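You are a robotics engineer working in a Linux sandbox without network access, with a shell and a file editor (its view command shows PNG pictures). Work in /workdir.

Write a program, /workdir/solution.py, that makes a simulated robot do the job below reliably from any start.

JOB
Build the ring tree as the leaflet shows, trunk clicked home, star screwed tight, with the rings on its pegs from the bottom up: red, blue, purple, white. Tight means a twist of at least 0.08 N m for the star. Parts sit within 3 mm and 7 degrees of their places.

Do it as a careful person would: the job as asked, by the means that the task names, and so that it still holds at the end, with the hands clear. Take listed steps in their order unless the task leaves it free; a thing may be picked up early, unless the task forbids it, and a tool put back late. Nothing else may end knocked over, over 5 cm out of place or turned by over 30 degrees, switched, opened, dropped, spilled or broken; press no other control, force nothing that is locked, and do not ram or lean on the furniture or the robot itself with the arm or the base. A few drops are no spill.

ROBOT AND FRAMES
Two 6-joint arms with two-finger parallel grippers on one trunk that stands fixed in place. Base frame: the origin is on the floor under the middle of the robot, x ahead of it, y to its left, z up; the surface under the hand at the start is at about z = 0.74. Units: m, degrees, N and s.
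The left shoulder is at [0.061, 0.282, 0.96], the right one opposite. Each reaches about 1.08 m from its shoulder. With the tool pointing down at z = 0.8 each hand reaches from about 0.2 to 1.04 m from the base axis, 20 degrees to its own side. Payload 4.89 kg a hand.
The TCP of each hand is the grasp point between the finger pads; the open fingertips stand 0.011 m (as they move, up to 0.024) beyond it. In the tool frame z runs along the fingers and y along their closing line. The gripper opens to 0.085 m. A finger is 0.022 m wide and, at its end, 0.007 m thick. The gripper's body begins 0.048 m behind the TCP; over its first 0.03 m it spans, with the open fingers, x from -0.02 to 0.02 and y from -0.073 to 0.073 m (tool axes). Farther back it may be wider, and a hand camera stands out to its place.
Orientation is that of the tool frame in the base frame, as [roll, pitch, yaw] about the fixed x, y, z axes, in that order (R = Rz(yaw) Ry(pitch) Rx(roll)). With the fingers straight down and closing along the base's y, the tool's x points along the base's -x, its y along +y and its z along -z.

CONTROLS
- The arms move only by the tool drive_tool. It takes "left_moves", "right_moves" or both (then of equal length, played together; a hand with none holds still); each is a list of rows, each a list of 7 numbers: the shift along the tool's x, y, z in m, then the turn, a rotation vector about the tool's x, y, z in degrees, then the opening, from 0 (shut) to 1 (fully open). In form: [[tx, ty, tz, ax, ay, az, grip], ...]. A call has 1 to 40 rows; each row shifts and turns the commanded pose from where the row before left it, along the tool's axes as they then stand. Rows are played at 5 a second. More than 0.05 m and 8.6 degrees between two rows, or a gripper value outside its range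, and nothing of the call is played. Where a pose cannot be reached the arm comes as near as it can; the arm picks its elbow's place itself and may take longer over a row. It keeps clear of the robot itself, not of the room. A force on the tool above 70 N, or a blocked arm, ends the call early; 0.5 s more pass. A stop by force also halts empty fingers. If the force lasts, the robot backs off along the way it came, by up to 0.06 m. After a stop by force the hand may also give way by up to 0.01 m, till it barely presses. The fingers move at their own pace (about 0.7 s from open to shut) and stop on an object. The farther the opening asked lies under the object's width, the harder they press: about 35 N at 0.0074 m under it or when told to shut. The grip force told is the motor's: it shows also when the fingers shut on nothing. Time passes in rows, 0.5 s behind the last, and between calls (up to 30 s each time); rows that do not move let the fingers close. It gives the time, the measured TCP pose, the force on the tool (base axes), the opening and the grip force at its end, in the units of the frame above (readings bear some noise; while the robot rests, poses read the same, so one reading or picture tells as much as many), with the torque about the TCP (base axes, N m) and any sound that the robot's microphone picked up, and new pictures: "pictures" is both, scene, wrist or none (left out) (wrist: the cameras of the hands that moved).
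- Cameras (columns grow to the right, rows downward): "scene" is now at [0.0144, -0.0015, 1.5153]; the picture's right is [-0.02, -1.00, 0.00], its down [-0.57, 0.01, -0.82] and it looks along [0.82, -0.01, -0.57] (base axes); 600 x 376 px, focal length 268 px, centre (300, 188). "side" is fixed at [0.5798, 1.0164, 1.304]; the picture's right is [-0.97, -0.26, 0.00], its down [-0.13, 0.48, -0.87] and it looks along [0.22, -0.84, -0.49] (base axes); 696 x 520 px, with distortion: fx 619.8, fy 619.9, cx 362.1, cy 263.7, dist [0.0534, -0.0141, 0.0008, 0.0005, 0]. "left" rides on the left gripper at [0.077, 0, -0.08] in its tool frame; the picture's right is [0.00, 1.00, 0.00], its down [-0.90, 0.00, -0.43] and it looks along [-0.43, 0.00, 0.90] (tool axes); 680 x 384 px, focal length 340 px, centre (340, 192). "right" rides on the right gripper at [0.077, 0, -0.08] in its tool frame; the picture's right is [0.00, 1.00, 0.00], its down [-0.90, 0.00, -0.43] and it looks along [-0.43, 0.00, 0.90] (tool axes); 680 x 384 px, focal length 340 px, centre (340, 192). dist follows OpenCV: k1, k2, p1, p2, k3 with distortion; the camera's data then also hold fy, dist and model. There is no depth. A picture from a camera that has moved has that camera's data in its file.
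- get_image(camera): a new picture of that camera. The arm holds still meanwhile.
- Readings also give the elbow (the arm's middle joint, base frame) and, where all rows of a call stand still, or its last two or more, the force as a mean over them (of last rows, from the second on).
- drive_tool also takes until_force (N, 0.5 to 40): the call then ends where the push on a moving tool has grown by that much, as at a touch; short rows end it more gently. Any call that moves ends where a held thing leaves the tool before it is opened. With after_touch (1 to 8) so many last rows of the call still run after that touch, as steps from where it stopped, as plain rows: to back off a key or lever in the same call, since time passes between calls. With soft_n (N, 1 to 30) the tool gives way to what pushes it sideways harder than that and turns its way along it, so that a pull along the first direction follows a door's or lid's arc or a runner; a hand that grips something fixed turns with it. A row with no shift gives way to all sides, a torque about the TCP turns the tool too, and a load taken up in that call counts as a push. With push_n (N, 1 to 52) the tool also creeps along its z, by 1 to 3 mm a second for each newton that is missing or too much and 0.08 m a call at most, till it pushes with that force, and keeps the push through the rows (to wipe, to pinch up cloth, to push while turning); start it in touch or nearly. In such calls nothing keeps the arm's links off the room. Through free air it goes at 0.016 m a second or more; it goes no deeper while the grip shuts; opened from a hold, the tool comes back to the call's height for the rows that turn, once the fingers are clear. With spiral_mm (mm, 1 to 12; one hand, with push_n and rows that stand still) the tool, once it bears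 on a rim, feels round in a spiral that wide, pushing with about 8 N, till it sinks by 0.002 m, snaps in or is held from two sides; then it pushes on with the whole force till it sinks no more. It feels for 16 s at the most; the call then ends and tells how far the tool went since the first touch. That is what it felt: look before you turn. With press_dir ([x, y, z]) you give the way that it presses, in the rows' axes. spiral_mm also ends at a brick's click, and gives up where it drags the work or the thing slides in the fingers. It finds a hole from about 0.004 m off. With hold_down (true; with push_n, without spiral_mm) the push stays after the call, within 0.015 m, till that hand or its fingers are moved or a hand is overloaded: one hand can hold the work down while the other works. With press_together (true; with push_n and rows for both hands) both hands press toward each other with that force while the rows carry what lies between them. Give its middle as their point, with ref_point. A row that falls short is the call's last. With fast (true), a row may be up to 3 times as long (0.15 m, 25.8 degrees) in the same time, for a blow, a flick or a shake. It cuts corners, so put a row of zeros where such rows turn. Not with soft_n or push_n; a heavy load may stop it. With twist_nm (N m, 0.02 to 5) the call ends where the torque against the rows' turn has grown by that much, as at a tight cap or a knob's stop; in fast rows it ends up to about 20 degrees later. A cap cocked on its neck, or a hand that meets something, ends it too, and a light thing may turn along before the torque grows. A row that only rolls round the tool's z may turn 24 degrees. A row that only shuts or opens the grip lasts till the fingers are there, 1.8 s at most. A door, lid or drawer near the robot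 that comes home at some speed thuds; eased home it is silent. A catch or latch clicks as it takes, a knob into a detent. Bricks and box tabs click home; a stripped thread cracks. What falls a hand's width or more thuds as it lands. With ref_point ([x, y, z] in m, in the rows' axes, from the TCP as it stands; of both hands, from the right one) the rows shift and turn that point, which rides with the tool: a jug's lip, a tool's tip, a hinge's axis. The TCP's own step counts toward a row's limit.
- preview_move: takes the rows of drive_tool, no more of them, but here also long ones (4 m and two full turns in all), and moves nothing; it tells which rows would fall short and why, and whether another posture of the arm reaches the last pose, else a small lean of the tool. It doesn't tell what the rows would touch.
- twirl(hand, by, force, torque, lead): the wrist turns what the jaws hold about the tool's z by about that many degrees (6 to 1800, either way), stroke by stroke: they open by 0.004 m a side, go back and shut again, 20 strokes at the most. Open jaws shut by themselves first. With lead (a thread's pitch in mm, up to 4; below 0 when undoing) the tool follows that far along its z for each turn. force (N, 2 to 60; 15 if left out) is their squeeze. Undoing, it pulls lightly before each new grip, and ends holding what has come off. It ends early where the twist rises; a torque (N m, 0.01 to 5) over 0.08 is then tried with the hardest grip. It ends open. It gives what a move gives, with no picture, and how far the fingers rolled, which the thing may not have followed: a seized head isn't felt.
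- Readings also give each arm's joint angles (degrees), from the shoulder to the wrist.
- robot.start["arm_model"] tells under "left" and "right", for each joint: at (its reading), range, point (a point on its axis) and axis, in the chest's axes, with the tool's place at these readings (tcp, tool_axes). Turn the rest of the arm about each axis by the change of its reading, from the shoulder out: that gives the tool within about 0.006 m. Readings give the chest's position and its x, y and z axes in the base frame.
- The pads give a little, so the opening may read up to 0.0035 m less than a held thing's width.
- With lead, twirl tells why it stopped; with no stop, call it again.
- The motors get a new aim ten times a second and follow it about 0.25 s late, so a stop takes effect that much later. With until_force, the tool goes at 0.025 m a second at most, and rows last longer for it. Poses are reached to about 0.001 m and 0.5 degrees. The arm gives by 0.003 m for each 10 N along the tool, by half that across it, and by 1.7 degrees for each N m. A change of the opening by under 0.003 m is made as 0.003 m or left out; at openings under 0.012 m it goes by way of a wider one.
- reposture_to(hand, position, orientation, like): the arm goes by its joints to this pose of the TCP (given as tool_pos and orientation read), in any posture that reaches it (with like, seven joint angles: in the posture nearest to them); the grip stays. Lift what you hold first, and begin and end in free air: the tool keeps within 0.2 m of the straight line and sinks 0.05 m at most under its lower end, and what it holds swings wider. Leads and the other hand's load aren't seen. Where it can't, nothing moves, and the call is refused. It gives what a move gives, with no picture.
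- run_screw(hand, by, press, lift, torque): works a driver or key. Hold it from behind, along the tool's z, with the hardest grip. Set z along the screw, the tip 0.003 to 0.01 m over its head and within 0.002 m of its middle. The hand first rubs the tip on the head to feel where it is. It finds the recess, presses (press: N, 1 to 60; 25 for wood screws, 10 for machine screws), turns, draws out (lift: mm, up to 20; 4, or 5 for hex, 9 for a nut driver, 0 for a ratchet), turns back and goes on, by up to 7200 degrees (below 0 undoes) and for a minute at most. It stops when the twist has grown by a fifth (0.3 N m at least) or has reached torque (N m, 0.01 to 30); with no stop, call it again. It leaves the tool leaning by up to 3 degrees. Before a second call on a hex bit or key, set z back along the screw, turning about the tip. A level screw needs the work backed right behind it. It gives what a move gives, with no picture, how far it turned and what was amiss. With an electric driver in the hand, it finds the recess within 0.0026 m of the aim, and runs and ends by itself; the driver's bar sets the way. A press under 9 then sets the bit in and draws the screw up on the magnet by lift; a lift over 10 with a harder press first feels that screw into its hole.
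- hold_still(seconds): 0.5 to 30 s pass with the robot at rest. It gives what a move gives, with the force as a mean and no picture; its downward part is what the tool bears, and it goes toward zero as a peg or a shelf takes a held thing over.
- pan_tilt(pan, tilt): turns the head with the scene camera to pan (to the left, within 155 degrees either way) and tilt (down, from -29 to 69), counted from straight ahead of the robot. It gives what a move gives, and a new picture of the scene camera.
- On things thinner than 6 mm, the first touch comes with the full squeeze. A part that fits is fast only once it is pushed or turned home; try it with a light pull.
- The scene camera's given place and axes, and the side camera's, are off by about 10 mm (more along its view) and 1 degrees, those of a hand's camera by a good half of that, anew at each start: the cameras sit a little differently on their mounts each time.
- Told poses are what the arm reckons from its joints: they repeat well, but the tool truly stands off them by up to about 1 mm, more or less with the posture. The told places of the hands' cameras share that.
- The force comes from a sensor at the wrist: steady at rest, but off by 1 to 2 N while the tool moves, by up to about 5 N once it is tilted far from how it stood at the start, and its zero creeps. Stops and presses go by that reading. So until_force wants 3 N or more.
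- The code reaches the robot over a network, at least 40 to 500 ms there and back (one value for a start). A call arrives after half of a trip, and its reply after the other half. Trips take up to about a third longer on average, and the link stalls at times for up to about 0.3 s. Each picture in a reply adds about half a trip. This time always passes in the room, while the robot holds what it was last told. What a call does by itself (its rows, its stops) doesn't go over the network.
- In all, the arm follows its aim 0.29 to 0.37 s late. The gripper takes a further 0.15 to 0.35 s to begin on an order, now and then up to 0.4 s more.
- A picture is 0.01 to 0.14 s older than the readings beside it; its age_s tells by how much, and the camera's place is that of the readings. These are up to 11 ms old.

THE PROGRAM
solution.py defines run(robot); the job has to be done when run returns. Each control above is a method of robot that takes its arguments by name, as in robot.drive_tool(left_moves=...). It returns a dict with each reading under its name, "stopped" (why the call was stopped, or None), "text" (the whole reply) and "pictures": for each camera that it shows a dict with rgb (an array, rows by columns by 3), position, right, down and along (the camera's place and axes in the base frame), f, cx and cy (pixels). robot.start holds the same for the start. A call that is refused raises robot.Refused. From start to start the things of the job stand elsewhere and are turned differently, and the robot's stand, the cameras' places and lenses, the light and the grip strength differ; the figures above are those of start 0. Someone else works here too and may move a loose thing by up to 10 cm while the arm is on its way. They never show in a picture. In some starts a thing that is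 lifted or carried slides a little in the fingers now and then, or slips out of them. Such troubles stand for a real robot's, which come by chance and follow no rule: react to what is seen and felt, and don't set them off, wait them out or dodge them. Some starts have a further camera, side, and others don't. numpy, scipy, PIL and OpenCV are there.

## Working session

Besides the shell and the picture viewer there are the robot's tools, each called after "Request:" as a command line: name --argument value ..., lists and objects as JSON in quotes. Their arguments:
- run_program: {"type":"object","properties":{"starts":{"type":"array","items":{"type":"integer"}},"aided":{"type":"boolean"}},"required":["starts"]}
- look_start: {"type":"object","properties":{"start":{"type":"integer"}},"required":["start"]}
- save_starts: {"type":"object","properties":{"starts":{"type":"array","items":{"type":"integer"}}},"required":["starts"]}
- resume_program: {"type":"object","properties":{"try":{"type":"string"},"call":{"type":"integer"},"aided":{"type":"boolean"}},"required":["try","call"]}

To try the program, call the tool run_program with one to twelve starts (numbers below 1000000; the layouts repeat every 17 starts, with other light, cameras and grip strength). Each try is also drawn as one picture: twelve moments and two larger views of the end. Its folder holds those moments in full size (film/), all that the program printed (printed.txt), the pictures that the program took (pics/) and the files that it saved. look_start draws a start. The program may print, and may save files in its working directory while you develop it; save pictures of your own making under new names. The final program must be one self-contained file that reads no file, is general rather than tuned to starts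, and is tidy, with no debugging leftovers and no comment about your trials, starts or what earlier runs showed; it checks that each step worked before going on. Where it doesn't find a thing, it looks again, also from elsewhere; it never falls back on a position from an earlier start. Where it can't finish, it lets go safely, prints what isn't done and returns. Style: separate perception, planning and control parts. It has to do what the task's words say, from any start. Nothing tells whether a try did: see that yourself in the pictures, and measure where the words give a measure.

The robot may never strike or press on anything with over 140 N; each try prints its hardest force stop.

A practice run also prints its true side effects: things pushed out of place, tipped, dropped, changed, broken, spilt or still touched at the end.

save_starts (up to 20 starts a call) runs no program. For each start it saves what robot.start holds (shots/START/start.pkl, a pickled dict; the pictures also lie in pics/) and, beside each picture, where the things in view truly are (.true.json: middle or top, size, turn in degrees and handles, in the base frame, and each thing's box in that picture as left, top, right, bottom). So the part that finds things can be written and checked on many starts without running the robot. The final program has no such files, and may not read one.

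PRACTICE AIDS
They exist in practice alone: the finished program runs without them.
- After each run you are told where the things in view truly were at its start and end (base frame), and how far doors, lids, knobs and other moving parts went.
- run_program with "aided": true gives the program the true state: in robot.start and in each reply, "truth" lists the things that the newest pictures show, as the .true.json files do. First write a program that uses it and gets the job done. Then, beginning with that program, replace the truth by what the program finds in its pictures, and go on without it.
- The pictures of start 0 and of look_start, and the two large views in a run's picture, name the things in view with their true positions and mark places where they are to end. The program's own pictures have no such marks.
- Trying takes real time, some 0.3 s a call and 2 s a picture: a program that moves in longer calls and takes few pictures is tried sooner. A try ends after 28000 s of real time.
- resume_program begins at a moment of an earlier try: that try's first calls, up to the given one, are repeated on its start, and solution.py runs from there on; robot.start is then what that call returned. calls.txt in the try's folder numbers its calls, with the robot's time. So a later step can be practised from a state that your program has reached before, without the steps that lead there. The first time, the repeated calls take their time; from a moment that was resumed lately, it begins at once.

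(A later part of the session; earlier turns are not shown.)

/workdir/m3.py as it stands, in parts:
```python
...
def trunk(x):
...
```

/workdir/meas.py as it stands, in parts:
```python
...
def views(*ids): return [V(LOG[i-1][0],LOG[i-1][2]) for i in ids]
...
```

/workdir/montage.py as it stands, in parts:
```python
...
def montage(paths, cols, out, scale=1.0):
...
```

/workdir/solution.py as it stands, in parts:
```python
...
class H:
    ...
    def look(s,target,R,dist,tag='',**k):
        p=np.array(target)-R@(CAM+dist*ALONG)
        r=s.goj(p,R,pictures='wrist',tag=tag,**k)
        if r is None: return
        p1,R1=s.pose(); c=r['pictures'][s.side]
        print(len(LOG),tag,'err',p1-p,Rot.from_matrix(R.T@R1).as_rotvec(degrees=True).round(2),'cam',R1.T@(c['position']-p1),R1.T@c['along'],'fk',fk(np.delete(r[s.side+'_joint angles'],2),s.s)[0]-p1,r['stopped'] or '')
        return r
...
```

Request:
run_program --starts '[0]'

```text
start 0: the program ran to its end; ended at 71 s after 35 calls; force stops 0; side effects: rt trunk is still touched; pressed on tree table with the arm or base; picture: runs/004_start0/film.png
truly, at the start (base frame, m): tree base middle [0.78, 0.178, 0.765], turned -85.0 degrees; wooden bead middle [0.911, 0.078, 0.753], turned -81.0 degrees; longest bough middle [0.747, 0.473, 0.757], turned 63.0 degrees; red ring middle [0.845, -0.06, 0.745], turned 49.0 degrees; red ring middle [0.834, 0.014, 0.745], turned -19.0 degrees; wooden bead middle [0.741, -0.111, 0.753], turned -74.0 degrees; long bough middle [0.94, 0.244, 0.757], turned 62.0 degrees; blue ring middle [0.649, 0.047, 0.745], turned 132.0 degrees; blue ring middle [0.923, -0.11, 0.745], turned -24.0 degrees; wooden bead middle [0.657, 0.146, 0.753], turned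 13.0 degrees; medium bough middle [0.607, 0.441, 0.757], turned -108.0 degrees; purple ring middle [0.593, 0.113, 0.745], turned 79.0 degrees; purple ring middle [0.701, -0.312, 0.745], turned -128.0 degrees; wooden bead middle [0.751, -0.041, 0.753], turned 137.0 degrees; short bough middle [0.892, 0.45, 0.757], turned 104.0 degrees; white ring middle [0.805, -0.112, 0.745], turned -6.0 degrees
truly, at the end (base frame, m): tree base middle [0.781, 0.178, 0.765], turned -85.0 degrees; wooden bead middle [0.911, 0.078, 0.753], turned -81.0 degrees; longest bough middle [0.747, 0.473, 0.757], turned 63.0 degrees; red ring middle [0.845, -0.06, 0.745], turned 49.0 degrees; red ring middle [0.834, 0.014, 0.745], turned -19.0 degrees; wooden bead middle [0.741, -0.111, 0.753], turned -74.0 degrees; long bough middle [0.94, 0.244, 0.757], turned 62.0 degrees; blue ring middle [0.649, 0.047, 0.745], turned 132.0 degrees; blue ring middle [0.923, -0.11, 0.745], turned -24.0 degrees; wooden bead middle [0.657, 0.146, 0.753], turned 13.0 degrees; medium bough middle [0.607, 0.441, 0.757], turned -108.0 degrees; purple ring middle [0.593, 0.113, 0.745], turned 79.0 degrees; purple ring middle [0.701, -0.312, 0.745], turned -128.0 degrees; wooden bead middle [0.751, -0.041, 0.753], turned 137.0 degrees; short bough middle [0.892, 0.45, 0.757], turned 104.0 degrees; white ring middle [0.805, -0.112, 0.745], turned -6.0 degrees
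.674, -0.1747, 1.0157] [-179.7, 0.0, -79.4] F [0.1, -0.3, -0.3] T [0.02, 0.0, -0.01] w 0.014 35.1 None []
None
None
unreachable [0.7619 0.1756 0.6502] None
hover 46.3 [0.6646, 0.0164, 0.8787] [-44.7, 89.5, -39.1] F [0.6, 2.3, -3.7] T [0.01, -0.59, -0.41] w 0.014 34.8 stopped in row 8 (right hand): the arm was blocked (forearm on something outside); the commanded pose is now the measured one ['the right forearm leant on something, up to 265 N', 'hardest press of base, trunk or arm so far: 244 N', 'stops so far: 1', 'stopped in row 8 (right hand): the arm was blocked (forearm on something outside); the commanded pose is now the measured one']
23 obs err [-0.0004 -0.0003 -0.0017] [ 0.   0.2 -0. ] cam [ 0.0778 -0.     -0.0799] [-0.4321 -0.0003  0.9018] fk [0.0001 0.0007 0.0004] 
touch 52.9 [0.6635, 0.0183, 0.9249] [-123.6, 89.7, -117.8] F [0.7, 1.8, -3.0] T [0.0, -0.48, -0.34] w 0.014 34.6 None ['hardest press of base, trunk or arm so far: 244 N', 'stops so far: 1']
push 55.7 [0.6635, 0.0183, 0.9428] [-125.6, 89.7, -119.8] F [0.8, 2.2, -2.9] T [-0.01, -0.46, -0.39] w 0.014 34.9 None ['hardest press of base, trunk or arm so far: 244 N', 'stops so far: 1']
push 57.6 [0.6636, 0.0183, 0.9607] [-126.5, 89.7, -120.8] F [1.2, 2.2, -3.1] T [0.0, -0.49, -0.37] w 0.014 34.6 None ['hardest press of base, trunk or arm so far: 244 N', 'stops so far: 1']
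push 59.5 [0.6635, 0.0182, 0.9785] [-126.5, 89.7, -120.7] F [0.2, 2.2, -3.7] T [0.01, -0.6, -0.4] w 0.014 34.7 None ['hardest press of base, trunk or arm so far: 244 N', 'stops so far: 1']
push 61.3 [0.6635, 0.0184, 0.997] [-126.7, 89.7, -120.9] F [0.7, 2.2, -3.4] T [0.01, -0.54, -0.39] w 0.014 34.6 None ['hardest press of base, trunk or arm so far: 244 N', 'stops so far: 1']
push 63.2 [0.6636, 0.0188, 1.0147] [-126.3, 89.7, -120.5] F [0.7, 2.0, -3.1] T [0.0, -0.49, -0.36] w 0.014 34.7 None ['hardest press of base, trunk or arm so far: 244 N', 'stops so far: 1']
push 65.1 [0.6636, 0.0189, 1.0328] [-125.1, 89.7, -119.4] F [1.0, 2.9, -3.2] T [0.0, -0.52, -0.49] w 0.014 34.5 None ['hardest press of base, trunk or arm so far: 244 N', 'stops so far: 1']
push 67.0 [0.6638, 0.0188, 1.0513] [-125.0, 89.7, -119.3] F [1.1, 2.8, -3.5] T [-0.01, -0.57, -0.46] w 0.014 34.3 None ['hardest press of base, trunk or arm so far: 244 N', 'stops so far: 1']
push 68.9 [0.664, 0.0191, 1.0685] [-125.2, 89.7, -119.5] F [-0.1, 2.1, -2.9] T [0.0, -0.47, -0.37] w 0.014 35.0 None ['hardest press of base, trunk or arm so far: 244 N', 'stops so far: 1']
```

```bash
cd /workdir && cat runs/004*/printed.txt | cut -c1-260
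```

```text
[0, 0, 0] [-0.0002 -0.0006 -0.0006] [0.78, 0.1783, 0.8701]
[0.001, 0, 0] [-0.0011 -0.0006 -0.0005] [0.7789, 0.1782, 0.8703]
[0.001, 0, 0] [-0.002  -0.0007 -0.0004] [0.778, 0.1784, 0.8704]
[0, 0.0003, 0] [-0.002  -0.0007 -0.0004] [0.778, 0.1784, 0.8703]
[0, 0, 0] [-0.002  -0.0007 -0.0004] [0.778, 0.1784, 0.8703]
[-0.002, -0.0003, 0] [ 0.0002 -0.0005 -0.0003] [0.7804, 0.1783, 0.8703]
down 11.7 [0.7806, 0.1785, 0.7919] [-179.8, -0.1, -175.0] F [-0.4, 0.2, 0.5] T [-0.03, -0.04, 0.02] w 0.0852 0.1 None []
shut 14.0 [0.7806, 0.1782, 0.792] [-179.8, -0.1, -175.0] F [0.5, -0.2, 0.0] T [0.02, 0.1, 0.01] w 0.048 34.3 None []
lift 16.1 [0.7802, 0.1786, 0.8114] [-179.8, -0.1, -175.0] F [0.0, 0.1, -11.6] T [-0.01, 0.0, 0.0] w 0.048 34.2 None []
set 17.9 [0.781, 0.1783, 0.7918] [-179.8, -0.1, -175.0] F [0.0, 0.0, -10.3] T [0.05, 0.0, 0.02] w 0.048 34.6 stopped in row 1 (left hand): the force on the tool changed by as much as was asked; the commanded pose now lies on the row's line, as far along as the
14 base err [ 0.0002  0.0003 -0.0001] [ 0.3 -0.  -0.3] cam [ 0.0769  0.0005 -0.0797] [-0.4302 -0.0003  0.9027] fk [-0.0002 -0.0004  0.0003] 
down 34.3 [0.6742, -0.1747, 0.7655] [-179.8, -0.2, -79.4] F [-0.8, 0.2, 0.7] T [-0.02, -0.11, 0.01] w 0.0432 0.1 None []
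shut 36.3 [0.6742, -0.1745, 0.7656] [-179.7, 0.0, -79.4] F [-0.6, 0.3, 0.3] T [-0.04, -0.1, 0.0] w 0.014 34.9 None []
foot in tool [-0.1698  0.0011  0.0186]
lift 38.5 [0.674, -0.1747, 1.0157] [-179.7, 0.0, -79.4] F [0.1, -0.3, -0.3] T [0.02, 0.0, -0.01] w 0.014 35.1 None []
None
None
unreachable [0.7619 0.1756 0.6502] None
hover 46.3 [0.6646, 0.0164, 0.8787] [-44.7, 89.5, -39.1] F [0.6, 2.3, -3.7] T [0.01, -0.59, -0.41] w 0.014 34.8 stopped in row 8 (right hand): the arm was blocked (forearm on something outside); the commanded pose is now the measured one ['the right forearm le
23 obs err [-0.0004 -0.0003 -0.0017] [ 0.   0.2 -0. ] cam [ 0.0778 -0.     -0.0799] [-0.4321 -0.0003  0.9018] fk [0.0001 0.0007 0.0004] 
touch 52.9 [0.6635, 0.0183, 0.9249] [-123.6, 89.7, -117.8] F [0.7, 1.8, -3.0] T [0.0, -0.48, -0.34] w 0.014 34.6 None ['hardest press of base, trunk or arm so far: 244 N', 'stops so far: 1']
push 55.7 [0.6635, 0.0183, 0.9428] [-125.6, 89.7, -119.8] F [0.8, 2.2, -2.9] T [-0.01, -0.46, -0.39] w 0.014 34.9 None ['hardest press of base, trunk or arm so far: 244 N', 'stops so far: 1']
push 57.6 [0.6636, 0.0183, 0.9607] [-126.5, 89.7, -120.8] F [1.2, 2.2, -3.1] T [0.0, -0.49, -0.37] w 0.014 34.6 None ['hardest press of base, trunk or arm so far: 244 N', 'stops so far: 1']
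push 59.5 [0.6635, 0.0182, 0.9785] [-126.5, 89.7, -120.7] F [0.2, 2.2, -3.7] T [0.01, -0.6, -0.4] w 0.014 34.7 None ['hardest press of base, trunk or arm so far: 244 N', 'stops so far: 1']
push 61.3 [0.6635, 0.0184, 0.997] [-126.7, 89.7, -120.9] F [0.7, 2.2, -3.4] T [0.01, -0.54, -0.39] w 0.014 34.6 None ['hardest press of base, trunk or arm so far: 244 N', 'stops so far: 1']
push 63.2 [0.6636, 0.0188, 1.0147] [-126.3, 89.7, -120.5] F [0.7, 2.0, -3.1] T [0.0, -0.49, -0.36] w 0.014 34.7 None ['hardest press of base, trunk or arm so far: 244 N', 'stops so far: 1']
push 65.1 [0.6636, 0.0189, 1.0328] [-125.1, 89.7, -119.4] F [1.0, 2.9, -3.2] T [0.0, -0.52, -0.49] w 0.014 34.5 None ['hardest press of base, trunk or arm so far: 244 N', 'stops so far: 1']
push 67.0 [0.6638, 0.0188, 1.0513] [-125.0, 89.7, -119.3] F [1.1, 2.8, -3.5] T [-0.01, -0.57, -0.46] w 0.014 34.3 None ['hardest press of base, trunk or arm so far: 244 N', 'stops so far: 1']
push 68.9 [0.664, 0.0191, 1.0685] [-125.2, 89.7, -119.5] F [-0.1, 2.1, -2.9] T [0.0, -0.47, -0.37] w 0.014 35.0 None ['hardest press of base, trunk or arm so far: 244 N', 'stops so far: 1']
```

```bash
cd /workdir
mkdir -p src && cat > src/p1_geometry.py <<'E'
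"""Builds the ring tree with two arms.

Parts of this file:
  1. Geometry and the shapes of the kit and of the hand.
  2. Perception: fits those shapes to the pictures of the hands' cameras.
  3. Planning: reach, clearance, grasps and paths.
  4. Control: the arms' moves.
  5. The job, step by step as on the leaflet.

Lengths are in metres, angles in degrees, poses are 4 x 4 matrices in the base frame.
"""
import heapq
import itertools
import math
from dataclasses import dataclass, field
from functools import cached_property, lru_cache

import cv2
import numpy as np
from scipy.optimize import least_squares, linear_sum_assignment
from scipy.spatial import ConvexHull
from scipy.spatial.transform import Rotation

# ======================================================================================
# 1. Geometry and shapes
# ======================================================================================

UP = np.array([0.0, 0.0, 1.0])
TABLE_Z = 0.74


def shift(x=0.0, y=0.0, z=0.0):
    pose = np.eye(4)
    pose[:3, 3] = x, y, z
    return pose


def turn(axis, degrees):
    i, j = {"x": (1, 2), "y": (2, 0), "z": (0, 1)}[axis]
    c, s = math.cos(math.radians(degrees)), math.sin(math.radians(degrees))
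    pose = np.eye(4)
    pose[i, i], pose[i, j], pose[j, i], pose[j, j] = c, -s, s, c
    return pose


def make_pose(position, rotation):
    pose = shift(*position)
    pose[:3, :3] = rotation
    return pose


def twist(step):
    """The pose for a shift (step[:3]) and a rotation vector in radians (step[3:])."""
    return make_pose(step[:3], Rotation.from_rotvec(step[3:]).as_matrix())


def inverse(pose):
    return make_pose(-pose[:3, :3].T @ pose[:3, 3], pose[:3, :3].T)


def apply(pose, points):
    return np.asarray(points) @ pose[:3, :3].T + pose[:3, 3]


def raised(pose, height):
    return shift(z=height) @ pose


def distance(a, b):
    return float(np.linalg.norm(a[:3, 3] - b[:3, 3]))


def angle_between(a, b):
    cosine = (np.sum(a[:3, :3] * b[:3, :3]) - 1) / 2
    return math.degrees(math.acos(min(1.0, max(-1.0, cosine))))


def bearing(vector):
    return math.degrees(math.atan2(vector[1], vector[0]))


def lean(pose):
    """The angle between a pose's z axis and the vertical."""
    return math.degrees(math.acos(min(1.0, max(-1.0, pose[2, 2]))))


def aim(azimuth, tilt, roll=0.0):
    """A tool that points down, tilted toward the azimuth; with roll 0 its camera is on the low side."""
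    return turn("z", azimuth) @ turn("y", 180 - tilt) @ turn("z", roll)


class Shape:
    """A surface made of lofts: triangles for what it hides, edge samples for its outline."""

    def __init__(self, *lofts):
        triangles, paints, edges, skin = [], [], [], []
        for rings, band_paints in lofts:
            rings = np.array(rings)
            following = np.roll(rings, -1, axis=1)
            normals = np.cross(following[1:] - rings[:-1], rings[1:] - following[:-1])
            normals /= np.linalg.norm(normals, axis=2, keepdims=True)
            closed = np.allclose(rings[0], rings[-1])
            for i, j in np.ndindex(normals.shape[:2]):
                a, b, c, d = rings[i, j], following[i, j], following[i + 1, j], rings[i + 1, j]
                for triangle in ((a, b, c), (a, c, d)):
                    if np.linalg.norm(np.cross(triangle[1] - a, triangle[2] - a)) > 1e-10:
                        triangles.append(triangle)
                        paints.append(band_paints[i])
                skin += [a] + self._along(a, b, 0.005) + self._along(a, d, 0.005)
                edges += [(p, d - a, normals[i, j - 1], normals[i, j], False) for p in self._along(a, d)]
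                if i > 0 or closed:
                    seam = band_paints[i - 1] != band_paints[i]
                    edges += [(p, b - a, normals[i - 1, j], normals[i, j], seam) for p in self._along(a, b)]
        self.triangles, self.paints = np.array(triangles), np.array(paints)
        self.points, tangents, self.normal_a, self.normal_b, seams = map(np.array, zip(*edges))
        self.tangents = tangents / np.linalg.norm(tangents, axis=1, keepdims=True)
        self.creases = seams | (np.sum(self.normal_a * self.normal_b, axis=1) < 0.5)
        skin = np.array(skin)
        self.skin = skin[np.unique(np.round(skin / 0.004), axis=0, return_index=True)[1]]
        self.low, self.high = skin.min(axis=0), skin.max(axis=0)

    @staticmethod
    def _along(a, b, spacing=0.003):
        length = np.linalg.norm(b - a)
        count = max(1, round(length / spacing)) if length > 0.0012 else 0
        return [a + (b - a) * (k + 0.5) / count for k in range(count)]


def circle(sides):
    angles = np.arange(sides) * 2 * math.pi / sides
    return np.c_[np.cos(angles), np.sin(angles)]


SQUARE = np.array([(1.0, -1.0), (1.0, 1.0), (-1.0, 1.0), (-1.0, -1.0)])


def loft(section, profile, paint, pose=np.eye(4)):
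    """Scales a section to each (size, height) of the profile; paint is one name, or one for each band."""
    rings = [apply(pose, np.c_[section * size, np.full(len(section), height)]) for size, height in profile]
    return rings, [paint] * (len(profile) - 1) if isinstance(paint, str) else paint


def cuboid(low, high, paint):
    middle, half = (np.array(high) + low) / 2, (np.array(high) - low) / 2
    profile = [(0, -half[2]), (1, -half[2]), (1, half[2]), (0, half[2])]
    return loft(SQUARE * half[:2], profile, paint, shift(*middle))


# The kit. Each part's origin is the middle of its underside, with z along the trunk.
SOCKET_FLOOR, SOCKET_TOP = 0.018, 0.050
TRUNK_LENGTH, STUD_LENGTH = 0.222, 0.012
BEAD_HEIGHT, PLATE_HEIGHT, PEG_TOP = 0.026, 0.012, 0.034
PEG_INSET = 0.022
BOUGH_LENGTHS = {"longest bough": 0.24, "long bough": 0.20, "medium bough": 0.16, "short bough": 0.12,
                 "top bough": 0.072}
RING_COLOURS = ("red", "blue", "purple", "white")
STAR_MIDDLE = 0.0384


def peg_offsets(kind):
    reach = BOUGH_LENGTHS[kind] / 2 - PEG_INSET
    return () if kind == "top bough" else (reach, -reach)


def bough_shape(kind):
    end, half, hole, top = BOUGH_LENGTHS[kind] / 2, 0.015, 0.0077, PLATE_HEIGHT - 0.0005
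    rim = np.array([(end - 0.012, -half), (end, 0), (end - 0.012, half)])
    bore = np.array([(hole, -hole), (hole, 0), (hole, hole)])
    rings = [np.c_[np.vstack([side, -side]), np.full(6, height)]
             for side, height in ((bore, 0), (rim, 0), (rim, top), (bore, top), (bore, 0))]
    peg = [(0, top), (0.0082, top), (0.0081, 0.019), (0.003, PEG_TOP - 0.0005), (0, PEG_TOP - 0.0005)]
    return Shape((rings, ["green"] * 4), *[loft(circle(20), peg, "gold", shift(x)) for x in peg_offsets(kind)])


def star_shape():
    section = (circle(10) * np.tile([0.0265, 0.0122], 5)[:, None]) @ turn("z", 90)[:2, :2].T
    plate = [(0, -0.0044), (1, -0.0044), (1, 0.0044), (0, 0.0044)]
    hub = [(0, 0), (0.0135, 0), (0.0135, 0.0141), (0.004, 0.028), (0, 0.028)]
    return Shape(loft(circle(28), hub, "gold"), loft(section, plate, "gold", shift(z=STAR_MIDDLE) @ turn("x", 90)))


@lru_cache(maxsize=None)
def shape_of(kind):
    if kind == "base":
        disc = [(0, 0), (0.0697, 0), (0.0697, 0.0157), (0.0677, 0.0177), (0, 0.0177)]
        block = [(0, 0.0177), (0.024, 0.0177), (0.024, 0.0493), (0.009, 0.0493), (0.0075, 0.048),
                 (0.0075, SOCKET_FLOOR), (0, SOCKET_FLOOR)]
        return Shape(loft(circle(64), disc, "brown"), loft(SQUARE, block, ["red"] * 4 + ["plain"] * 2))
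    if kind == "trunk":
        top = TRUNK_LENGTH
        wood = [(0, 0), (0.0055, 0), (0.007, 0.0015), (0.007, top - 0.0015), (0.0055, top), (0, top)]
        stud = [(0, top), (0.0027, top), (0.0027, top + STUD_LENGTH), (0, top + STUD_LENGTH)]
        return Shape(loft(SQUARE, wood, "wood"), loft(circle(12), stud, "plain"))
    if kind == "bead":
        profile = [(0.0104, 0), (0.016, 0), (0.016, 0.0253), (0.0104, 0.0253), (0.0104, 0)]
        return Shape(loft(circle(32), profile, "wood"))
    if kind == "ring":
        profile = [(0.0096, 0), (0.0117, 0), (0.0117, 0.0085), (0.0111, 0.01), (0.0096, 0.0097), (0.0096, 0)]
        return Shape(loft(circle(32), profile, ["gold", "band", "gold", "gold", "gold"]))
    return star_shape() if kind == "star" else bough_shape(kind)


def symmetries(kind):
    """The turns about its own z that leave a part looking the same."""
    count = {"base": 4, "trunk": 4, "bead": 24, "ring": 24}.get(kind, 2)
    return [turn("z", 360 * k / count) for k in range(count)]


def lying(kind):
    """How a loose part rests on the table, from a frame on the table under its middle."""
    if kind == "trunk":
        return shift(-TRUNK_LENGTH / 2, 0, 0.007) @ turn("y", 90)
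    if kind == "star":
        return shift(-0.03, 0, 0.0149) @ turn("y", 98.7) @ turn("z", 90)
    return np.eye(4)


def on_table(x, y, yaw=0.0):
    return shift(x, y, TABLE_Z) @ turn("z", yaw)


@dataclass(eq=False)
class Part:
    kind: str
    pose: np.ndarray
    score: float = 0.0
    colour_votes: np.ndarray = field(default_factory=lambda: np.zeros(len(RING_COLOURS)))
    colour: str = ""

    @property
    def name(self):
        return f"{self.colour} {self.kind}".strip()

    @property
    def shape(self):
        return shape_of(self.kind)

    @property
    def middle(self):
        return apply(self.pose, (self.shape.low + self.shape.high) / 2)

    @property
    def skin(self):
        return apply(self.pose, self.shape.skin)


# The hand, in the tool frame.
FULL_OPENING = 0.0852
PAD_HALF_WIDTH, PAD_THICKNESS, PAD_LENGTH = 0.011, 0.007, 0.0375
NOMINAL_MOUNT = shift(0.0767, 0, -0.08) @ turn("y", -25.5) @ turn("z", 90)


def fingertip(opening):
    """How far the fingertips stand beyond the TCP; they swing on links 0.0571 long."""
    return 0.0245 - 0.0571 + math.sqrt(0.0571 ** 2 - (opening / 2 - 0.006) ** 2)


def finger_boxes(opening):
    """The pads first, then the finger backs and links, each as (low corner, high corner)."""
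    inner, tip = opening / 2, fingertip(opening)
    one_side = [((-PAD_HALF_WIDTH, inner, tip - PAD_LENGTH), (PAD_HALF_WIDTH, inner + PAD_THICKNESS, tip)),
                ((-0.008, inner + PAD_THICKNESS, tip - PAD_LENGTH), (0.008, inner + 0.014, tip - 0.006)),
                ((-0.018, inner, tip - 0.055), (0.018, inner + 0.033, tip - PAD_LENGTH)),
                ((-0.018, min(inner, 0.02), -0.095), (0.018, 0.064 + opening / 8, tip - 0.055))]
    boxes = []
    for low, high in one_side:
        boxes += [(low, high), ((low[0], -high[1], low[2]), (high[0], -low[1], high[2]))]
    return boxes


BODY_BOXES = [((-0.02, -0.042, -0.10), (0.02, 0.042, -0.048)),
              ((-0.056, -0.018, -0.122), (-0.028, 0.018, -0.083)),
              ((0.036, -0.006, -0.126), (0.07, 0.006, -0.098)),
              ((0.065, -0.014, -0.115), (0.094, 0.014, -0.080)),
              ((0.09, -0.014, -0.11), (0.101, 0.014, -0.092))]


@lru_cache(maxsize=None)
def hand_shape(opening):
    return Shape(*[cuboid(low, high, "hand") for low, high in finger_boxes(opening) + BODY_BOXES[:1]])
E
cat > src/p2_perception.py <<'E'


# ======================================================================================
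# 2. Perception
# ======================================================================================

FREE = 1.0
FIXED = 1e-5
# How far a fit may stray from where it starts: along x, y, z (m) and about x, y, z (rad).
RESTING = np.array([FREE, FREE, 0.0004, FIXED, FIXED, FREE])
GOOD_SCORE = 0.45


def ramp(value, low, high):
    return np.clip((value - low) / (high - low), 0, 1)


def sample(image, pixels):
    """Bilinear samples of an image at an array of (column, row) pixels."""
    flat = pixels.reshape(len(pixels), -1, 2).astype(np.float32)
    values = cv2.remap(image, flat, None, cv2.INTER_LINEAR, borderMode=cv2.BORDER_REPLICATE)
    return values.reshape(pixels.shape[:-1] + image.shape[2:])


class View:
    """A picture of a hand's camera, with the tool's pose and opening at that time."""

    def __init__(self, picture, opening, mount):
        axes = Rotation.from_matrix(np.c_[picture["right"], picture["down"], picture["along"]]).as_matrix()
        self.tool = make_pose(picture["position"], axes) @ inverse(NOMINAL_MOUNT)
        self.mount = mount
        self.opening = round(opening, 3)
        self.rgb = np.asarray(picture["rgb"])
        self.focal = picture["f"]
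        self.centre = np.array([picture["cx"], picture["cy"]]) - 0.5
        self.size = np.array(self.rgb.shape[1::-1])

    @property
    def camera(self):
        return self.tool @ self.mount

    def project(self, points):
        local = apply(inverse(self.camera), points)
        return local[..., :2] / np.maximum(local[..., 2:], 1e-3) * self.focal + self.centre

    def rays(self, pixels):
        return np.c_[(pixels - self.centre) / self.focal, np.ones(len(pixels))]

    def on_plane(self, pixels, height):
        """Where the rays through the pixels meet a level plane."""
        camera = self.camera
        rays = self.rays(np.atleast_2d(pixels)) @ camera[:3, :3].T
        return camera[:3, 3] + rays * ((height - camera[2, 3]) / np.minimum(rays[:, 2:], -1e-3))

    def contains(self, pixels, margin=3):
        return np.all((pixels > margin) & (pixels < self.size - 1 - margin), axis=-1)

    @cached_property
    def smooth(self):
        return cv2.GaussianBlur(self.rgb.astype(np.float32), (0, 0), 0.7)

    @cached_property
    def tint(self):
        """Log red/green, log blue/green and brightness, each relative to the white table."""
        logs = np.log(self.smooth + 6)
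        chroma = logs[..., [0, 2]] - logs[..., 1:2]
        light = self.smooth.mean(axis=2)
        pale = np.abs(chroma).max(axis=2) < 0.3
        white = pale & (light >= np.percentile(light[pale], 60)) if pale.any() else ~pale
        return np.dstack([chroma - np.median(chroma[white], axis=0), light / np.median(light[white])])

    @cached_property
    def likeness(self):
        """For each paint, how much each pixel looks like it (0 to 1)."""
        red, blue, light = np.moveaxis(self.tint, 2, 0)
        warm = ramp(red, -0.1, 0.05) * ramp(red + 0.5 * blue, 0.65, 0.4)
        maps = {"green": ramp(-red, 0.18, 0.4) * ramp(blue, 0.2, 0.0),
                "red": ramp(red + 0.5 * blue, 0.45, 0.8),
                "brown": ramp(light, 0.68, 0.48) * ramp(red, 0.9, 0.6) * ramp(red, -0.2, -0.05),
                "wood": warm * ramp(red - blue, 0.2, 0.5),
                "gold": warm * ramp(-blue, 0.15, 0.55),
                "dark": ramp(light, 0.65, 0.4) * ramp(np.abs(red) + np.abs(blue), 0.6, 0.35)}
        return {name: values.astype(np.float32) for name, values in maps.items()}

    def trace(self, pixels, things):
        """Depth, paint and index of the nearest of the (shape, pose) things at each pixel."""
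        rays = self.rays(pixels).astype(np.float32)
        low, high = rays[:, :2].min(axis=0), rays[:, :2].max(axis=0)
        depth, paint, index = np.full(len(rays), np.inf), np.full(len(rays), "", "U8"), np.full(len(rays), -1)
        to_camera = inverse(self.camera)
        for number, (shape, pose) in enumerate(things):
            corners = apply(to_camera @ pose, shape.triangles)
            flat = corners[..., :2] / np.maximum(corners[..., 2:], 1e-3)
            normals = np.cross(corners[:, 1] - corners[:, 0], corners[:, 2] - corners[:, 0])
            offsets = np.sum(normals * corners[:, 0], axis=1)
            keep = np.flatnonzero((offsets < 0) & np.all((flat.max(axis=1) > low) & (flat.min(axis=1) < high), axis=1))
            if not len(keep):
                continue
            inside = np.ones((len(rays), len(keep)), bool)
            for k in range(3):
                inside &= rays @ np.cross(corners[keep, k - 1], corners[keep, k]).T.astype(np.float32) <= 0
            ray, face = np.nonzero(inside)
            face = keep[face]
            reach = offsets[face] / np.minimum(np.sum(rays[ray] * normals[face], axis=1), -1e-15)
            order = [k for k in np.argsort(-reach) if reach[k] < depth[ray[k]]]
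            depth[ray[order]], paint[ray[order]], index[ray[order]] = reach[order], shape.paints[face[order]], number
        return depth, paint, index


class Outline:
    """The edges that some rigidly joined pieces should show in a view, and the paints beside them."""

    GAP = 2.0

    def __init__(self, view, pieces, pose, others=(), with_hand=True, most=350):
        self.view = view
        eye = apply(inverse(pose), view.camera[:3, 3])
        points, tangents, contours = [], [], []
        for shape, place in pieces:
            sight = apply(inverse(place), eye) - shape.points
            a, b = np.sum(sight * shape.normal_a, axis=1) > 0, np.sum(sight * shape.normal_b, axis=1) > 0
            shown = (a ^ b) | (a & b & shape.creases)
            points.append(apply(place, shape.points[shown]))
            tangents.append(shape.tangents[shown] @ place[:3, :3].T)
            contours.append((a ^ b)[shown])
        points, tangents, contours = map(np.concatenate, (points, tangents, contours))
        total = len(points)
        keep = np.flatnonzero(view.contains(view.project(apply(pose, points)), 5))
        in_frame = len(keep) / total
        keep = keep[np.linspace(0, len(keep) - 1, min(len(keep), most)).astype(int)]
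        self.points, self.contours, self.share = points[keep], contours[keep], 0.0
        self.pixels = view.project(apply(pose, self.points))
        along = view.project(apply(pose, self.points + 1e-4 * tangents[keep])) - self.pixels
        self.normals = along[:, ::-1] * (-1, 1) / np.maximum(np.linalg.norm(along, axis=1, keepdims=True), 1e-9)
        self.paints = np.full((2, len(keep)), "", "U8")
        if len(keep):
            things = [(shape, pose @ place) for shape, place in pieces] + list(others)
            self._drop_hidden(pose, things + [(hand_shape(view.opening), view.tool)] * with_hand, len(pieces))
            self.share *= in_frame

    def _drop_hidden(self, pose, things, own):
        probes = np.concatenate([self.pixels + step * self.normals for step in (self.GAP, -self.GAP, 0.3, -0.3)])
        depth, paint, index = (values.reshape(4, -1) for values in self.view.trace(probes, things))
        nearer = depth < apply(inverse(self.view.camera) @ pose, self.points)[:, 2] - 0.002
        covered = (nearer[:2] & (index[:2] >= own)).any(axis=0)
        shown = ~covered & ~(nearer[2] & nearer[3])
        self.share = 1 - covered.mean()
        self.points, self.pixels, self.normals, self.contours = (
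            values[shown] for values in (self.points, self.pixels, self.normals, self.contours))
        self.paints = paint[:2, shown]

    def scores(self, shifts):
        """How well the paints change across the edges as they should, for each shift of the outline."""
        total, count = np.zeros(len(shifts)), 0
        for name, likeness in self.view.likeness.items():
            sides = (self.paints[0] == name).astype(int) - (self.paints[1] == name)
            if sides.any():
                at = self.pixels[sides != 0][:, None] + shifts
                gap = (self.GAP * sides[:, None] * self.normals)[sides != 0][:, None]
                total += np.sum(sample(likeness, at + gap) - sample(likeness, at - gap), axis=0)
                count += np.count_nonzero(sides)
        return total / max(count, 15)

    def best_shift(self, radius):
        """The best shift within the radius (pixels), and its score."""
        best, step = np.zeros(2), max(1.0, radius / 12)
        for reach, spacing in ((radius, step), (step, 0.5)):
            steps = np.arange(-round(reach / spacing), round(reach / spacing) + 1) * spacing
            shifts = best + np.stack(np.meshgrid(steps, steps), axis=-1).reshape(-1, 2)
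            scores = self.scores(shifts)
            best = shifts[np.argmax(scores - 1e-3 * np.linalg.norm(shifts, axis=1))]
        return best, float(scores.max())

    def match(self, pose, reach):
        """Seeks the sharpest change of colour across each edge: (points, normals, pixels, weights)."""
        view = self.view
        pixels = view.project(apply(pose, self.points))
        if not len(pixels):
            return self.points, self.normals, pixels, np.zeros(0)
        offsets = np.arange(-reach - 1, reach + 1.01, 0.25)
        lines = pixels[:, None] + offsets[:, None] * self.normals[:, None]
        along = self.normals[:, None, ::-1] * (-1, 1)
        colours = sum(sample(view.smooth, lines + k * along) for k in (-1, 0, 1)) / 3
        change = np.linalg.norm(colours[:, 6:] - colours[:, :-6], axis=2)
        offsets = offsets[3:-3]
        peaks = (change[:, 1:-1] >= change[:, :-2]) & (change[:, 1:-1] > change[:, 2:])
        merit = peaks * change[:, 1:-1] * np.exp(-0.5 * (offsets[1:-1] / (0.8 * reach)) ** 2)
        rows, best = np.arange(len(pixels)), merit.argmax(axis=1) + 1
        before, peak, after = (change[rows, best + k] for k in (-1, 0, 1))
        found = offsets[best] + 0.125 * (before - after) / np.minimum(before - 2 * peak + after, -1e-6)
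        weights = peaks.any(axis=1) * ramp(peak, 5, 25) * np.where(self.contours, 1.0, 0.4)
        good = weights > 0
        return self.points[good], self.normals[good], (pixels + found[:, None] * self.normals)[good], weights[good]


@dataclass
class Fit:
    pose: np.ndarray
    score: float
    share: float

    @property
    def good(self):
        return self.score >= GOOD_SCORE


def alone(kind):
    return [(shape_of(kind), np.eye(4))]


def as_things(parts):
    return [(part.shape, part.pose) for part in parts]


def centre_of(pieces):
    shape, place = pieces[0]
    return apply(place, (shape.low + shape.high) / 2)


def refine(views, pieces, pose, slack, others=(), axes=np.eye(4), reaches=(3, 2, 1.5), prior=None):
    """Moves the pieces until their edges lie on those in the views.

    slack holds the pose near the prior (by default the given pose), along and about the given axes.
    """
    prior = pose if prior is None else prior
    pivot = make_pose(apply(prior, centre_of(pieces)), axes[:3, :3])
    local = inverse(pivot) @ prior
    start = inverse(pivot) @ pose @ inverse(local)
    step = np.r_[start[:3, 3], Rotation.from_matrix(start[:3, :3]).as_rotvec()]
    for stage, reach in enumerate(reaches):
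        if stage in (0, len(reaches) - 1):
            outlines = [Outline(view, pieces, pose, others) for view in views]
        matches = [outline.match(pose, reach) for outline in outlines]
        weights = np.concatenate([match[3] * 60 / max(60, len(match[3])) for match in matches])

        def misses(values):
            moved = pivot @ twist(values) @ local
            return np.concatenate([np.sum((view.project(apply(moved, points)) - pixels) * normals, axis=1)
                                   for view, (points, normals, pixels, _) in zip(views, matches)])

        slopes = np.stack([(misses(step + 1e-5 * unit) - misses(step)) / 1e-5 for unit in np.eye(6)], axis=1)
        stiffness = 0.7 ** 2 / np.minimum(slack, [0.03] * 3 + [0.5] * 3) ** 2
        for _ in range(4):
            errors = misses(step)
            trust = weights / (1 + (errors / (0.35 * reach)) ** 2)
            step -= np.linalg.solve(slopes.T @ (slopes * trust[:, None]) + np.diag(stiffness),
                                    slopes.T @ (trust * errors) + stiffness * step)
        pose = pivot @ twist(step) @ local
    return judge(views, pieces, pose, others)


def judge(views, pieces, pose, others=()):
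    """How well the views bear out that the pieces are at this pose."""
    outlines = [Outline(view, pieces, pose, others) for view in views]
    counts = np.array([len(outline.points) + 1e-6 for outline in outlines])
    scores = np.array([outline.scores(np.zeros((1, 2)))[0] for outline in outlines])
    return Fit(pose, float(scores @ counts / counts.sum()), max(outline.share for outline in outlines))


def search(view, pieces, pose, radius, yaws=(0,), others=()):
    """The best pose within a level radius of the given one, turned about the vertical by one of the yaws."""
    middle = apply(pose, centre_of(pieces))
    pixel = view.project(middle)
    reach = radius * view.focal / np.linalg.norm(middle - view.camera[:3, 3])
    best = None
    for yaw in yaws:
        turned = shift(*middle) @ turn("z", yaw) @ shift(*-middle) @ pose
        offset, score = Outline(view, pieces, turned, others, most=160).best_shift(reach)
        if best is None or score > best.score:
            best = Fit(shift(*(view.on_plane(pixel + offset, middle[2])[0] - middle)) @ turned, score, 1.0)
    return best


def locate(views, pieces, pose, radius=0.006, yaws=(0,), others=(), slack=RESTING):
    """Finds something that rests near the given pose."""
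    rough = search(views[-1], pieces, pose, radius, yaws, others)
    return refine(views, pieces, rough.pose, slack, others)


# ---- finding loose parts

def blobs(view, paint, height, least_area):
    """Patches of a paint, each as its points on a level plane at that height over the table."""
    mask = cv2.morphologyEx((view.likeness[paint] > 0.5).astype(np.uint8), cv2.MORPH_CLOSE, np.ones((3, 3)))
    count, labels, stats, _ = cv2.connectedComponentsWithStats(mask)
    for label in range(1, count):
        if stats[label, cv2.CC_STAT_AREA] < 8:
            continue
        points = view.on_plane(np.argwhere(labels == label)[:, ::-1].astype(float), TABLE_Z + height)
        sight = np.median(points, axis=0) - view.camera[:3, 3]
        reach = np.linalg.norm(sight)
        if reach < 0.75 and len(points) * (reach / view.focal) ** 2 > least_area and -sight[2] > 0.35 * reach:
            yield points[:, :2]


def spread(points):
    """Middle, bearing, length and width of the smallest rectangle round the points."""
    middle, (length, width), angle = cv2.minAreaRect(points.astype(np.float32) * 1000)
    if width > length:
        length, width, angle = width, length, angle + 90
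    return np.array(middle) / 1000, angle, length / 1000, width / 1000


def guesses(view, kinds):
    """Guesses at loose parts from patches of colour: (kind, pose, radius, yaws) to search from."""
    for points in blobs(view, "red", 0.042, 1.2e-3) if "base" in kinds else ():
        middle, _, length, _ = spread(points)
        if length < 0.11:
            yield "base", on_table(*middle), 0.012, range(0, 90, 8)
    for points in blobs(view, "green", 0.009, 6e-4):
        middle, angle, length, width = spread(points)
        for kind, true_length in BOUGH_LENGTHS.items():
            if abs(length - true_length) < 0.022 and width < 0.06:
                yaws = range(-40, 41, 8) if kind == "top bough" else (-3, 0, 3)
                yield kind, on_table(*middle, angle), 0.008, yaws
    for points in blobs(view, "wood", 0.012, 2.5e-4):
        middle, angle, length, width = spread(points)
        if 0.19 < length < 0.26 and width < 0.07:
            for end in (0, 180):
                yield "trunk", on_table(*middle, angle + end) @ lying("trunk"), 0.015, (-2, 0, 2)
        elif 0.024 < width and length < 0.11:
            ends = [0] if length < 0.07 else [-0.25 * length, 0.25 * length]
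            for along in ends:
                yield "bead", on_table(*middle, angle) @ shift(along), 0.014, (0,)
    for points in blobs(view, "gold", 0.009, 2e-5):
        middle, angle, length, width = spread(points)
        if 0.012 < length < 0.045:
            yield "ring", on_table(*middle), 0.012, (0,)
        elif 0.045 < length < 0.095 and width > 0.033:
            yield "star", on_table(*middle) @ lying("star"), 0.012, range(0, 360, 12)


def overlap(a, b):
    """Whether two parts would have to share their space."""
    if np.linalg.norm(a.middle - b.middle) > 0.25:
        return False
    return any(np.all((inside > first.shape.low + 0.003) & (inside < first.shape.high - 0.003), axis=1).mean() > 0.05
               or np.linalg.norm((first.middle - second.middle)[:2]) < 0.015
               for first, second in ((a, b), (b, a))
               for inside in [apply(inverse(first.pose), second.skin)])


def sightings(view, kinds, others=()):
    """The loose parts of these kinds that a view shows, best first."""
    found = []
    for kind, pose, radius, yaws in guesses(view, kinds):
        if kind not in kinds:
            continue
        rough = search(view, alone(kind), pose, radius, yaws, others)
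        if rough.score > 0.5 * GOOD_SCORE:
            fit = refine([view], alone(kind), rough.pose, RESTING, others)
            if fit.good and fit.share > 0.6:
                found.append(Part(kind, fit.pose, fit.score * fit.share))
    return sorted(found, key=lambda part: -part.score)


def band_votes(view, pose, others=()):
    """How many pixels of a ring's band speak for each of the ring colours."""
    around = circle(48)
    facing = around @ apply(inverse(pose), view.camera[:3, 3])[:2]
    around = around[facing > 0.5 * facing.max()]
    points = np.concatenate([np.c_[0.0117 * around, np.full(len(around), z)] for z in (0.003, 0.0045, 0.006)])
    pixels = view.project(apply(pose, points))
    things = [(shape_of("ring"), pose), (hand_shape(view.opening), view.tool), *others]
    pixels = pixels[view.contains(pixels) & (view.trace(pixels, things)[1] == "band")]
    if len(pixels) < 6:
        return np.zeros(len(RING_COLOURS))
    tints = sample(np.ascontiguousarray(view.tint[..., :2]), pixels)
    hues = np.degrees(np.arctan2(tints[:, 1], tints[:, 0]))
    strength = np.linalg.norm(tints, axis=1)
    votes = [ramp(strength, 0.15, 0.35) * ramp(np.abs(hues - hue), 38, 22) for hue in (-12, 118, 52)]
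    votes.append(ramp(strength, 0.25, 0.12))
    height = np.linalg.norm(np.diff(view.project(apply(pose, [(0, 0, 0), (0, 0, 0.0085)])), axis=0))
    return np.mean(votes, axis=1) * max(0.0, height - 2.5)


def name_colours(rings, colours):
    """Shares the colours out among the rings, as their votes fit best."""
    if rings:
        votes = np.array([ring.colour_votes / (ring.colour_votes.sum() + 1) for ring in rings])
        rows, columns = linear_sum_assignment(-votes[:, [RING_COLOURS.index(colour) for colour in colours]])
        for row, column in zip(rows, columns):
            rings[row].colour = colours[column]


# ---- calibration of a hand's camera

@lru_cache(maxsize=None)
def pad_shape(side):
    low, high = finger_boxes(FULL_OPENING)[side]
    return Shape(cuboid(low, high, "dark"))


def pad_outline(view, side, pose):
    """The edges at the tip and the inner face of an open finger, which stand free against the table."""
    outline = Outline(view, [(pad_shape(side), np.eye(4))], pose, with_hand=False)
    near_tip = outline.points[:, 2] > fingertip(FULL_OPENING) - 0.025
    free = (outline.points[:, 2] > fingertip(FULL_OPENING) - 0.006) | (outline.points[:, 0] < 0)
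    keep = outline.contours & near_tip & free
    outline.points, outline.pixels, outline.normals, outline.contours = (
        values[keep] for values in (outline.points, outline.pixels, outline.normals, outline.contours))
    outline.paints = outline.paints[:, keep]
    return outline


def calibrate(views, base_poses):
    """The camera's true place on the hand, from views of the base and of the open fingers.

    Returns the mount, the base's pose and the typical miss in pixels.
    """
    pad_matches = []
    for view, side in itertools.product(views, (0, 1)):
        outline = pad_outline(view, side, view.tool)
        offset, score = outline.best_shift(45)
        if score > 0.5:
            pad_matches.append((view, (outline.points, outline.normals, outline.pixels + offset,
                                       np.full(len(outline.points), 0.2))))
    base_matches = [(view, Outline(view, alone("base"), pose).match(pose, 2)) for view, pose in zip(views, base_poses)]
    base, mount = base_poses[0], views[0].mount
    for view_number, (view, (points, *rest)) in enumerate(base_matches):
        twin = min(symmetries("base"), key=lambda s: angle_between(base @ s, base_poses[view_number]))
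        base_matches[view_number] = (view, (apply(twin, points), *rest))

    def poses(values):
        return mount @ twist(values[:6]), base @ shift(*values[6:9]) @ turn("z", math.degrees(values[9]))

    def misses(values):
        new_mount, new_base = poses(values)
        errors = []
        for matches, on_hand in ((base_matches, False), (pad_matches, True)):
            for view, (points, normals, pixels, weights) in matches:
                view.mount = new_mount
                seen = view.project(apply(view.tool if on_hand else new_base, points))
                errors.append(np.sum((seen - pixels) * normals, axis=1) * np.sqrt(weights))
        return np.concatenate(errors)

    for reach in (4, 2, 1.5):
        result = least_squares(misses, np.zeros(10), loss="cauchy", f_scale=reach / 3, x_scale="jac", max_nfev=25)
        mount, base = poses(result.x)
        for view in views:
            view.mount = mount
        base_matches = [(view, Outline(view, alone("base"), base).match(base, reach)) for view in views]
        pad_matches = [(view, pad_outline(view, side, view.tool).match(view.tool, reach))
                       for view, side in itertools.product(views, (0, 1))]
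    return mount, base, float(np.median(np.abs(result.fun)))
E
cat > build.sh <<'E'
#!/bin/bash
cd /workdir; cat src/p*.py > core.py; cat core.py "$@" > solution.py; python3 -m pyflakes solution.py 2>/dev/null; python3 -c "import ast;ast.parse(open('solution.py').read())"
E
chmod +x build.sh; cat src/p*.py > core.py
cat > dbg.py <<'E'
import cv2,numpy as np
def overlay(view,outlines,S=2,crop=None,text=''):
    im=view.rgb[...,::-1]; x0=y0=0
    pts=[o.pixels for o in outlines if len(o.pixels)]
    if crop and pts:
        u=np.concatenate(pts); x0,y0=np.maximum(u.min(0)-crop,0).astype(int); x1,y1=(u.max(0)+crop).astype(int); im=im[y0:y1,x0:x1]
    im=cv2.resize(im,None,fx=S,fy=S,interpolation=cv2.INTER_CUBIC)
    for o in outlines:
        for p,c in zip(o.pixels,o.contours): cv2.circle(im,tuple(np.round(((p-[x0,y0]+.5)*S-.5)*16).astype(int)),14,(255,255,0) if c else (255,0,255),-1,cv2.LINE_AA,4)
    im=im[::-1,::-1].copy(); cv2.putText(im,text,(4,16),0,.5,(0,0,255),1,cv2.LINE_AA); return im
E
cat > t1.py <<'E'
import pickle,time
from core import *
from dbg import *; from montage import montage
np.set_printoptions(precision=4,suppress=True,linewidth=160)
LOG=pickle.load(open('geo0.pkl','rb'))
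def V(i,m=NOMINAL_MOUNT): s,t,r=LOG[i-1]; return View(r['pictures'][s],r[s+'_width'],m)
mL,mR=pickle.load(open('mounts0.pkl','rb'))
M=NOMINAL_MOUNT@twist(mL)
v=V(1,M); print(v.tool,LOG[0][2]['left_tool_pos'])
out=[overlay(v,[pad_outline(v,s,v.tool)],5,25) for s in (0,1)]
for s in (0,1):
    for i in (1,2,6,11):
        v=V(i,M); o=pad_outline(v,s,v.tool); P,n,q,w=o.match(v.tool,4); r=((v.project(apply(v.tool,P))-q)*n).sum(1)
    print(np.c_[P*1000,n,r].round(2))
for ids in ([1,2,4,6,8],[1,2,3,4,5,6,7,8,9]):
    vs=[V(i) for i in ids]; t=time.time()
    fs=[sightings(v,['base']) for v in vs]; print([[round(p.score,2) for p in f] for f in fs],time.time()-t)
    vs=[v for v,f in zip(vs,fs) if f]
    m,b,e=calibrate(vs,[f[0].pose for f in fs if f]); d=inverse(NOMINAL_MOUNT)@m; print(d[:3,3],Rotation.from_matrix(d[:3,:3]).as_rotvec(),b[:3,3],e,time.time()-t)
print(mL)
for i in (47,50):
    v=V(i,M); out.append(overlay(v,[Outline(v,[(hand_shape(v.opening),np.eye(4))],v.tool,with_hand=False,most=3000)],1.3))
montage(out,2,'v/a.png')
E
python3 t1.py
```

```text
[[-1.     -0.0004 -0.0009  0.7706]
 [-0.0004  1.     -0.0002  0.178 ]
 [ 0.0009 -0.0002 -1.      0.8902]
 [ 0.      0.      0.      1.    ]] [0.7707, 0.1775, 0.8908]
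[[ 11.    49.6    6.54   0.81  -0.59   1.03]
 [-11.    42.6  -12.21   0.91  -0.41  -0.7 ]
 [-11.    42.6   -9.08   0.91  -0.41  -0.82]
 [-11.    42.6   -5.96   0.91  -0.41  -0.78]
 [-11.    42.6   -2.83   0.91  -0.41  -0.66]
 [-11.    42.6    0.29   0.91  -0.41  -0.67]
 [-11.    42.6    3.42   0.91  -0.41  -0.6 ]
 [-11.    42.6    6.54   0.91  -0.41  -0.78]
 [-11.    42.6    9.67   0.91  -0.41  -1.96]
 [ -9.43  42.6   11.23   0.98   0.21  -1.99]
 [ -6.29  42.6   11.23   0.98   0.21  -0.5 ]
 [ -3.14  42.6   11.23   0.98   0.21  -0.51]
 [  0.    42.6   11.23   0.98   0.21  -0.41]
 [  3.14  42.6   11.23   0.98   0.21  -0.38]
 [  6.29  42.6   11.23   0.98   0.21  -0.35]
 [  9.43  42.6   11.23   0.98   0.21  -2.51]]
[[ 11.   -49.6    6.54   0.79   0.61  -1.58]
 [-11.   -42.6  -12.21   0.9    0.44  -0.02]
 [-11.   -42.6   -9.08   0.9    0.44   0.16]
 [-11.   -42.6   -5.96   0.9    0.44   0.06]
 [-11.   -42.6   -2.83   0.9    0.44  -0.13]
 [-11.   -42.6    0.29   0.9    0.44   0.05]
 [-11.   -42.6    3.42   0.9    0.44   0.17]
 [-11.   -42.6    6.54   0.9    0.44   0.1 ]
 [-11.   -42.6    9.67   0.9    0.44   1.63]
 [  6.29 -42.6   11.23  -0.97   0.23  -1.07]
 [  3.14 -42.6   11.23  -0.97   0.23  -0.86]
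 [  0.   -42.6   11.23  -0.97   0.23  -0.86]
 [ -3.14 -42.6   11.23  -0.97   0.23  -0.77]
 [ -6.29 -42.6   11.23  -0.97   0.23  -0.71]
 [ -9.43 -42.6   11.23  -0.97   0.23  -1.85]]
[[], [], [], [], [np.float64(0.77)]] 1.1626181602478027
[0.0018 0.0017 0.0115] [-0.0079 -0.0136  0.0051] [0.7812 0.178  0.7397] 0.17165318345677788 1.267244815826416
[[], [], [], [], [], [], [], [np.float64(0.77)], [np.float64(0.86)]] 2.0619430541992188
[0.0024 0.002  0.0114] [-0.0046 -0.0173  0.007 ] [0.7807 0.1781 0.7393] 0.19969783819148568 2.266561508178711
[ 0.0015  0.0018  0.011  -0.0064 -0.0124  0.0004]
```

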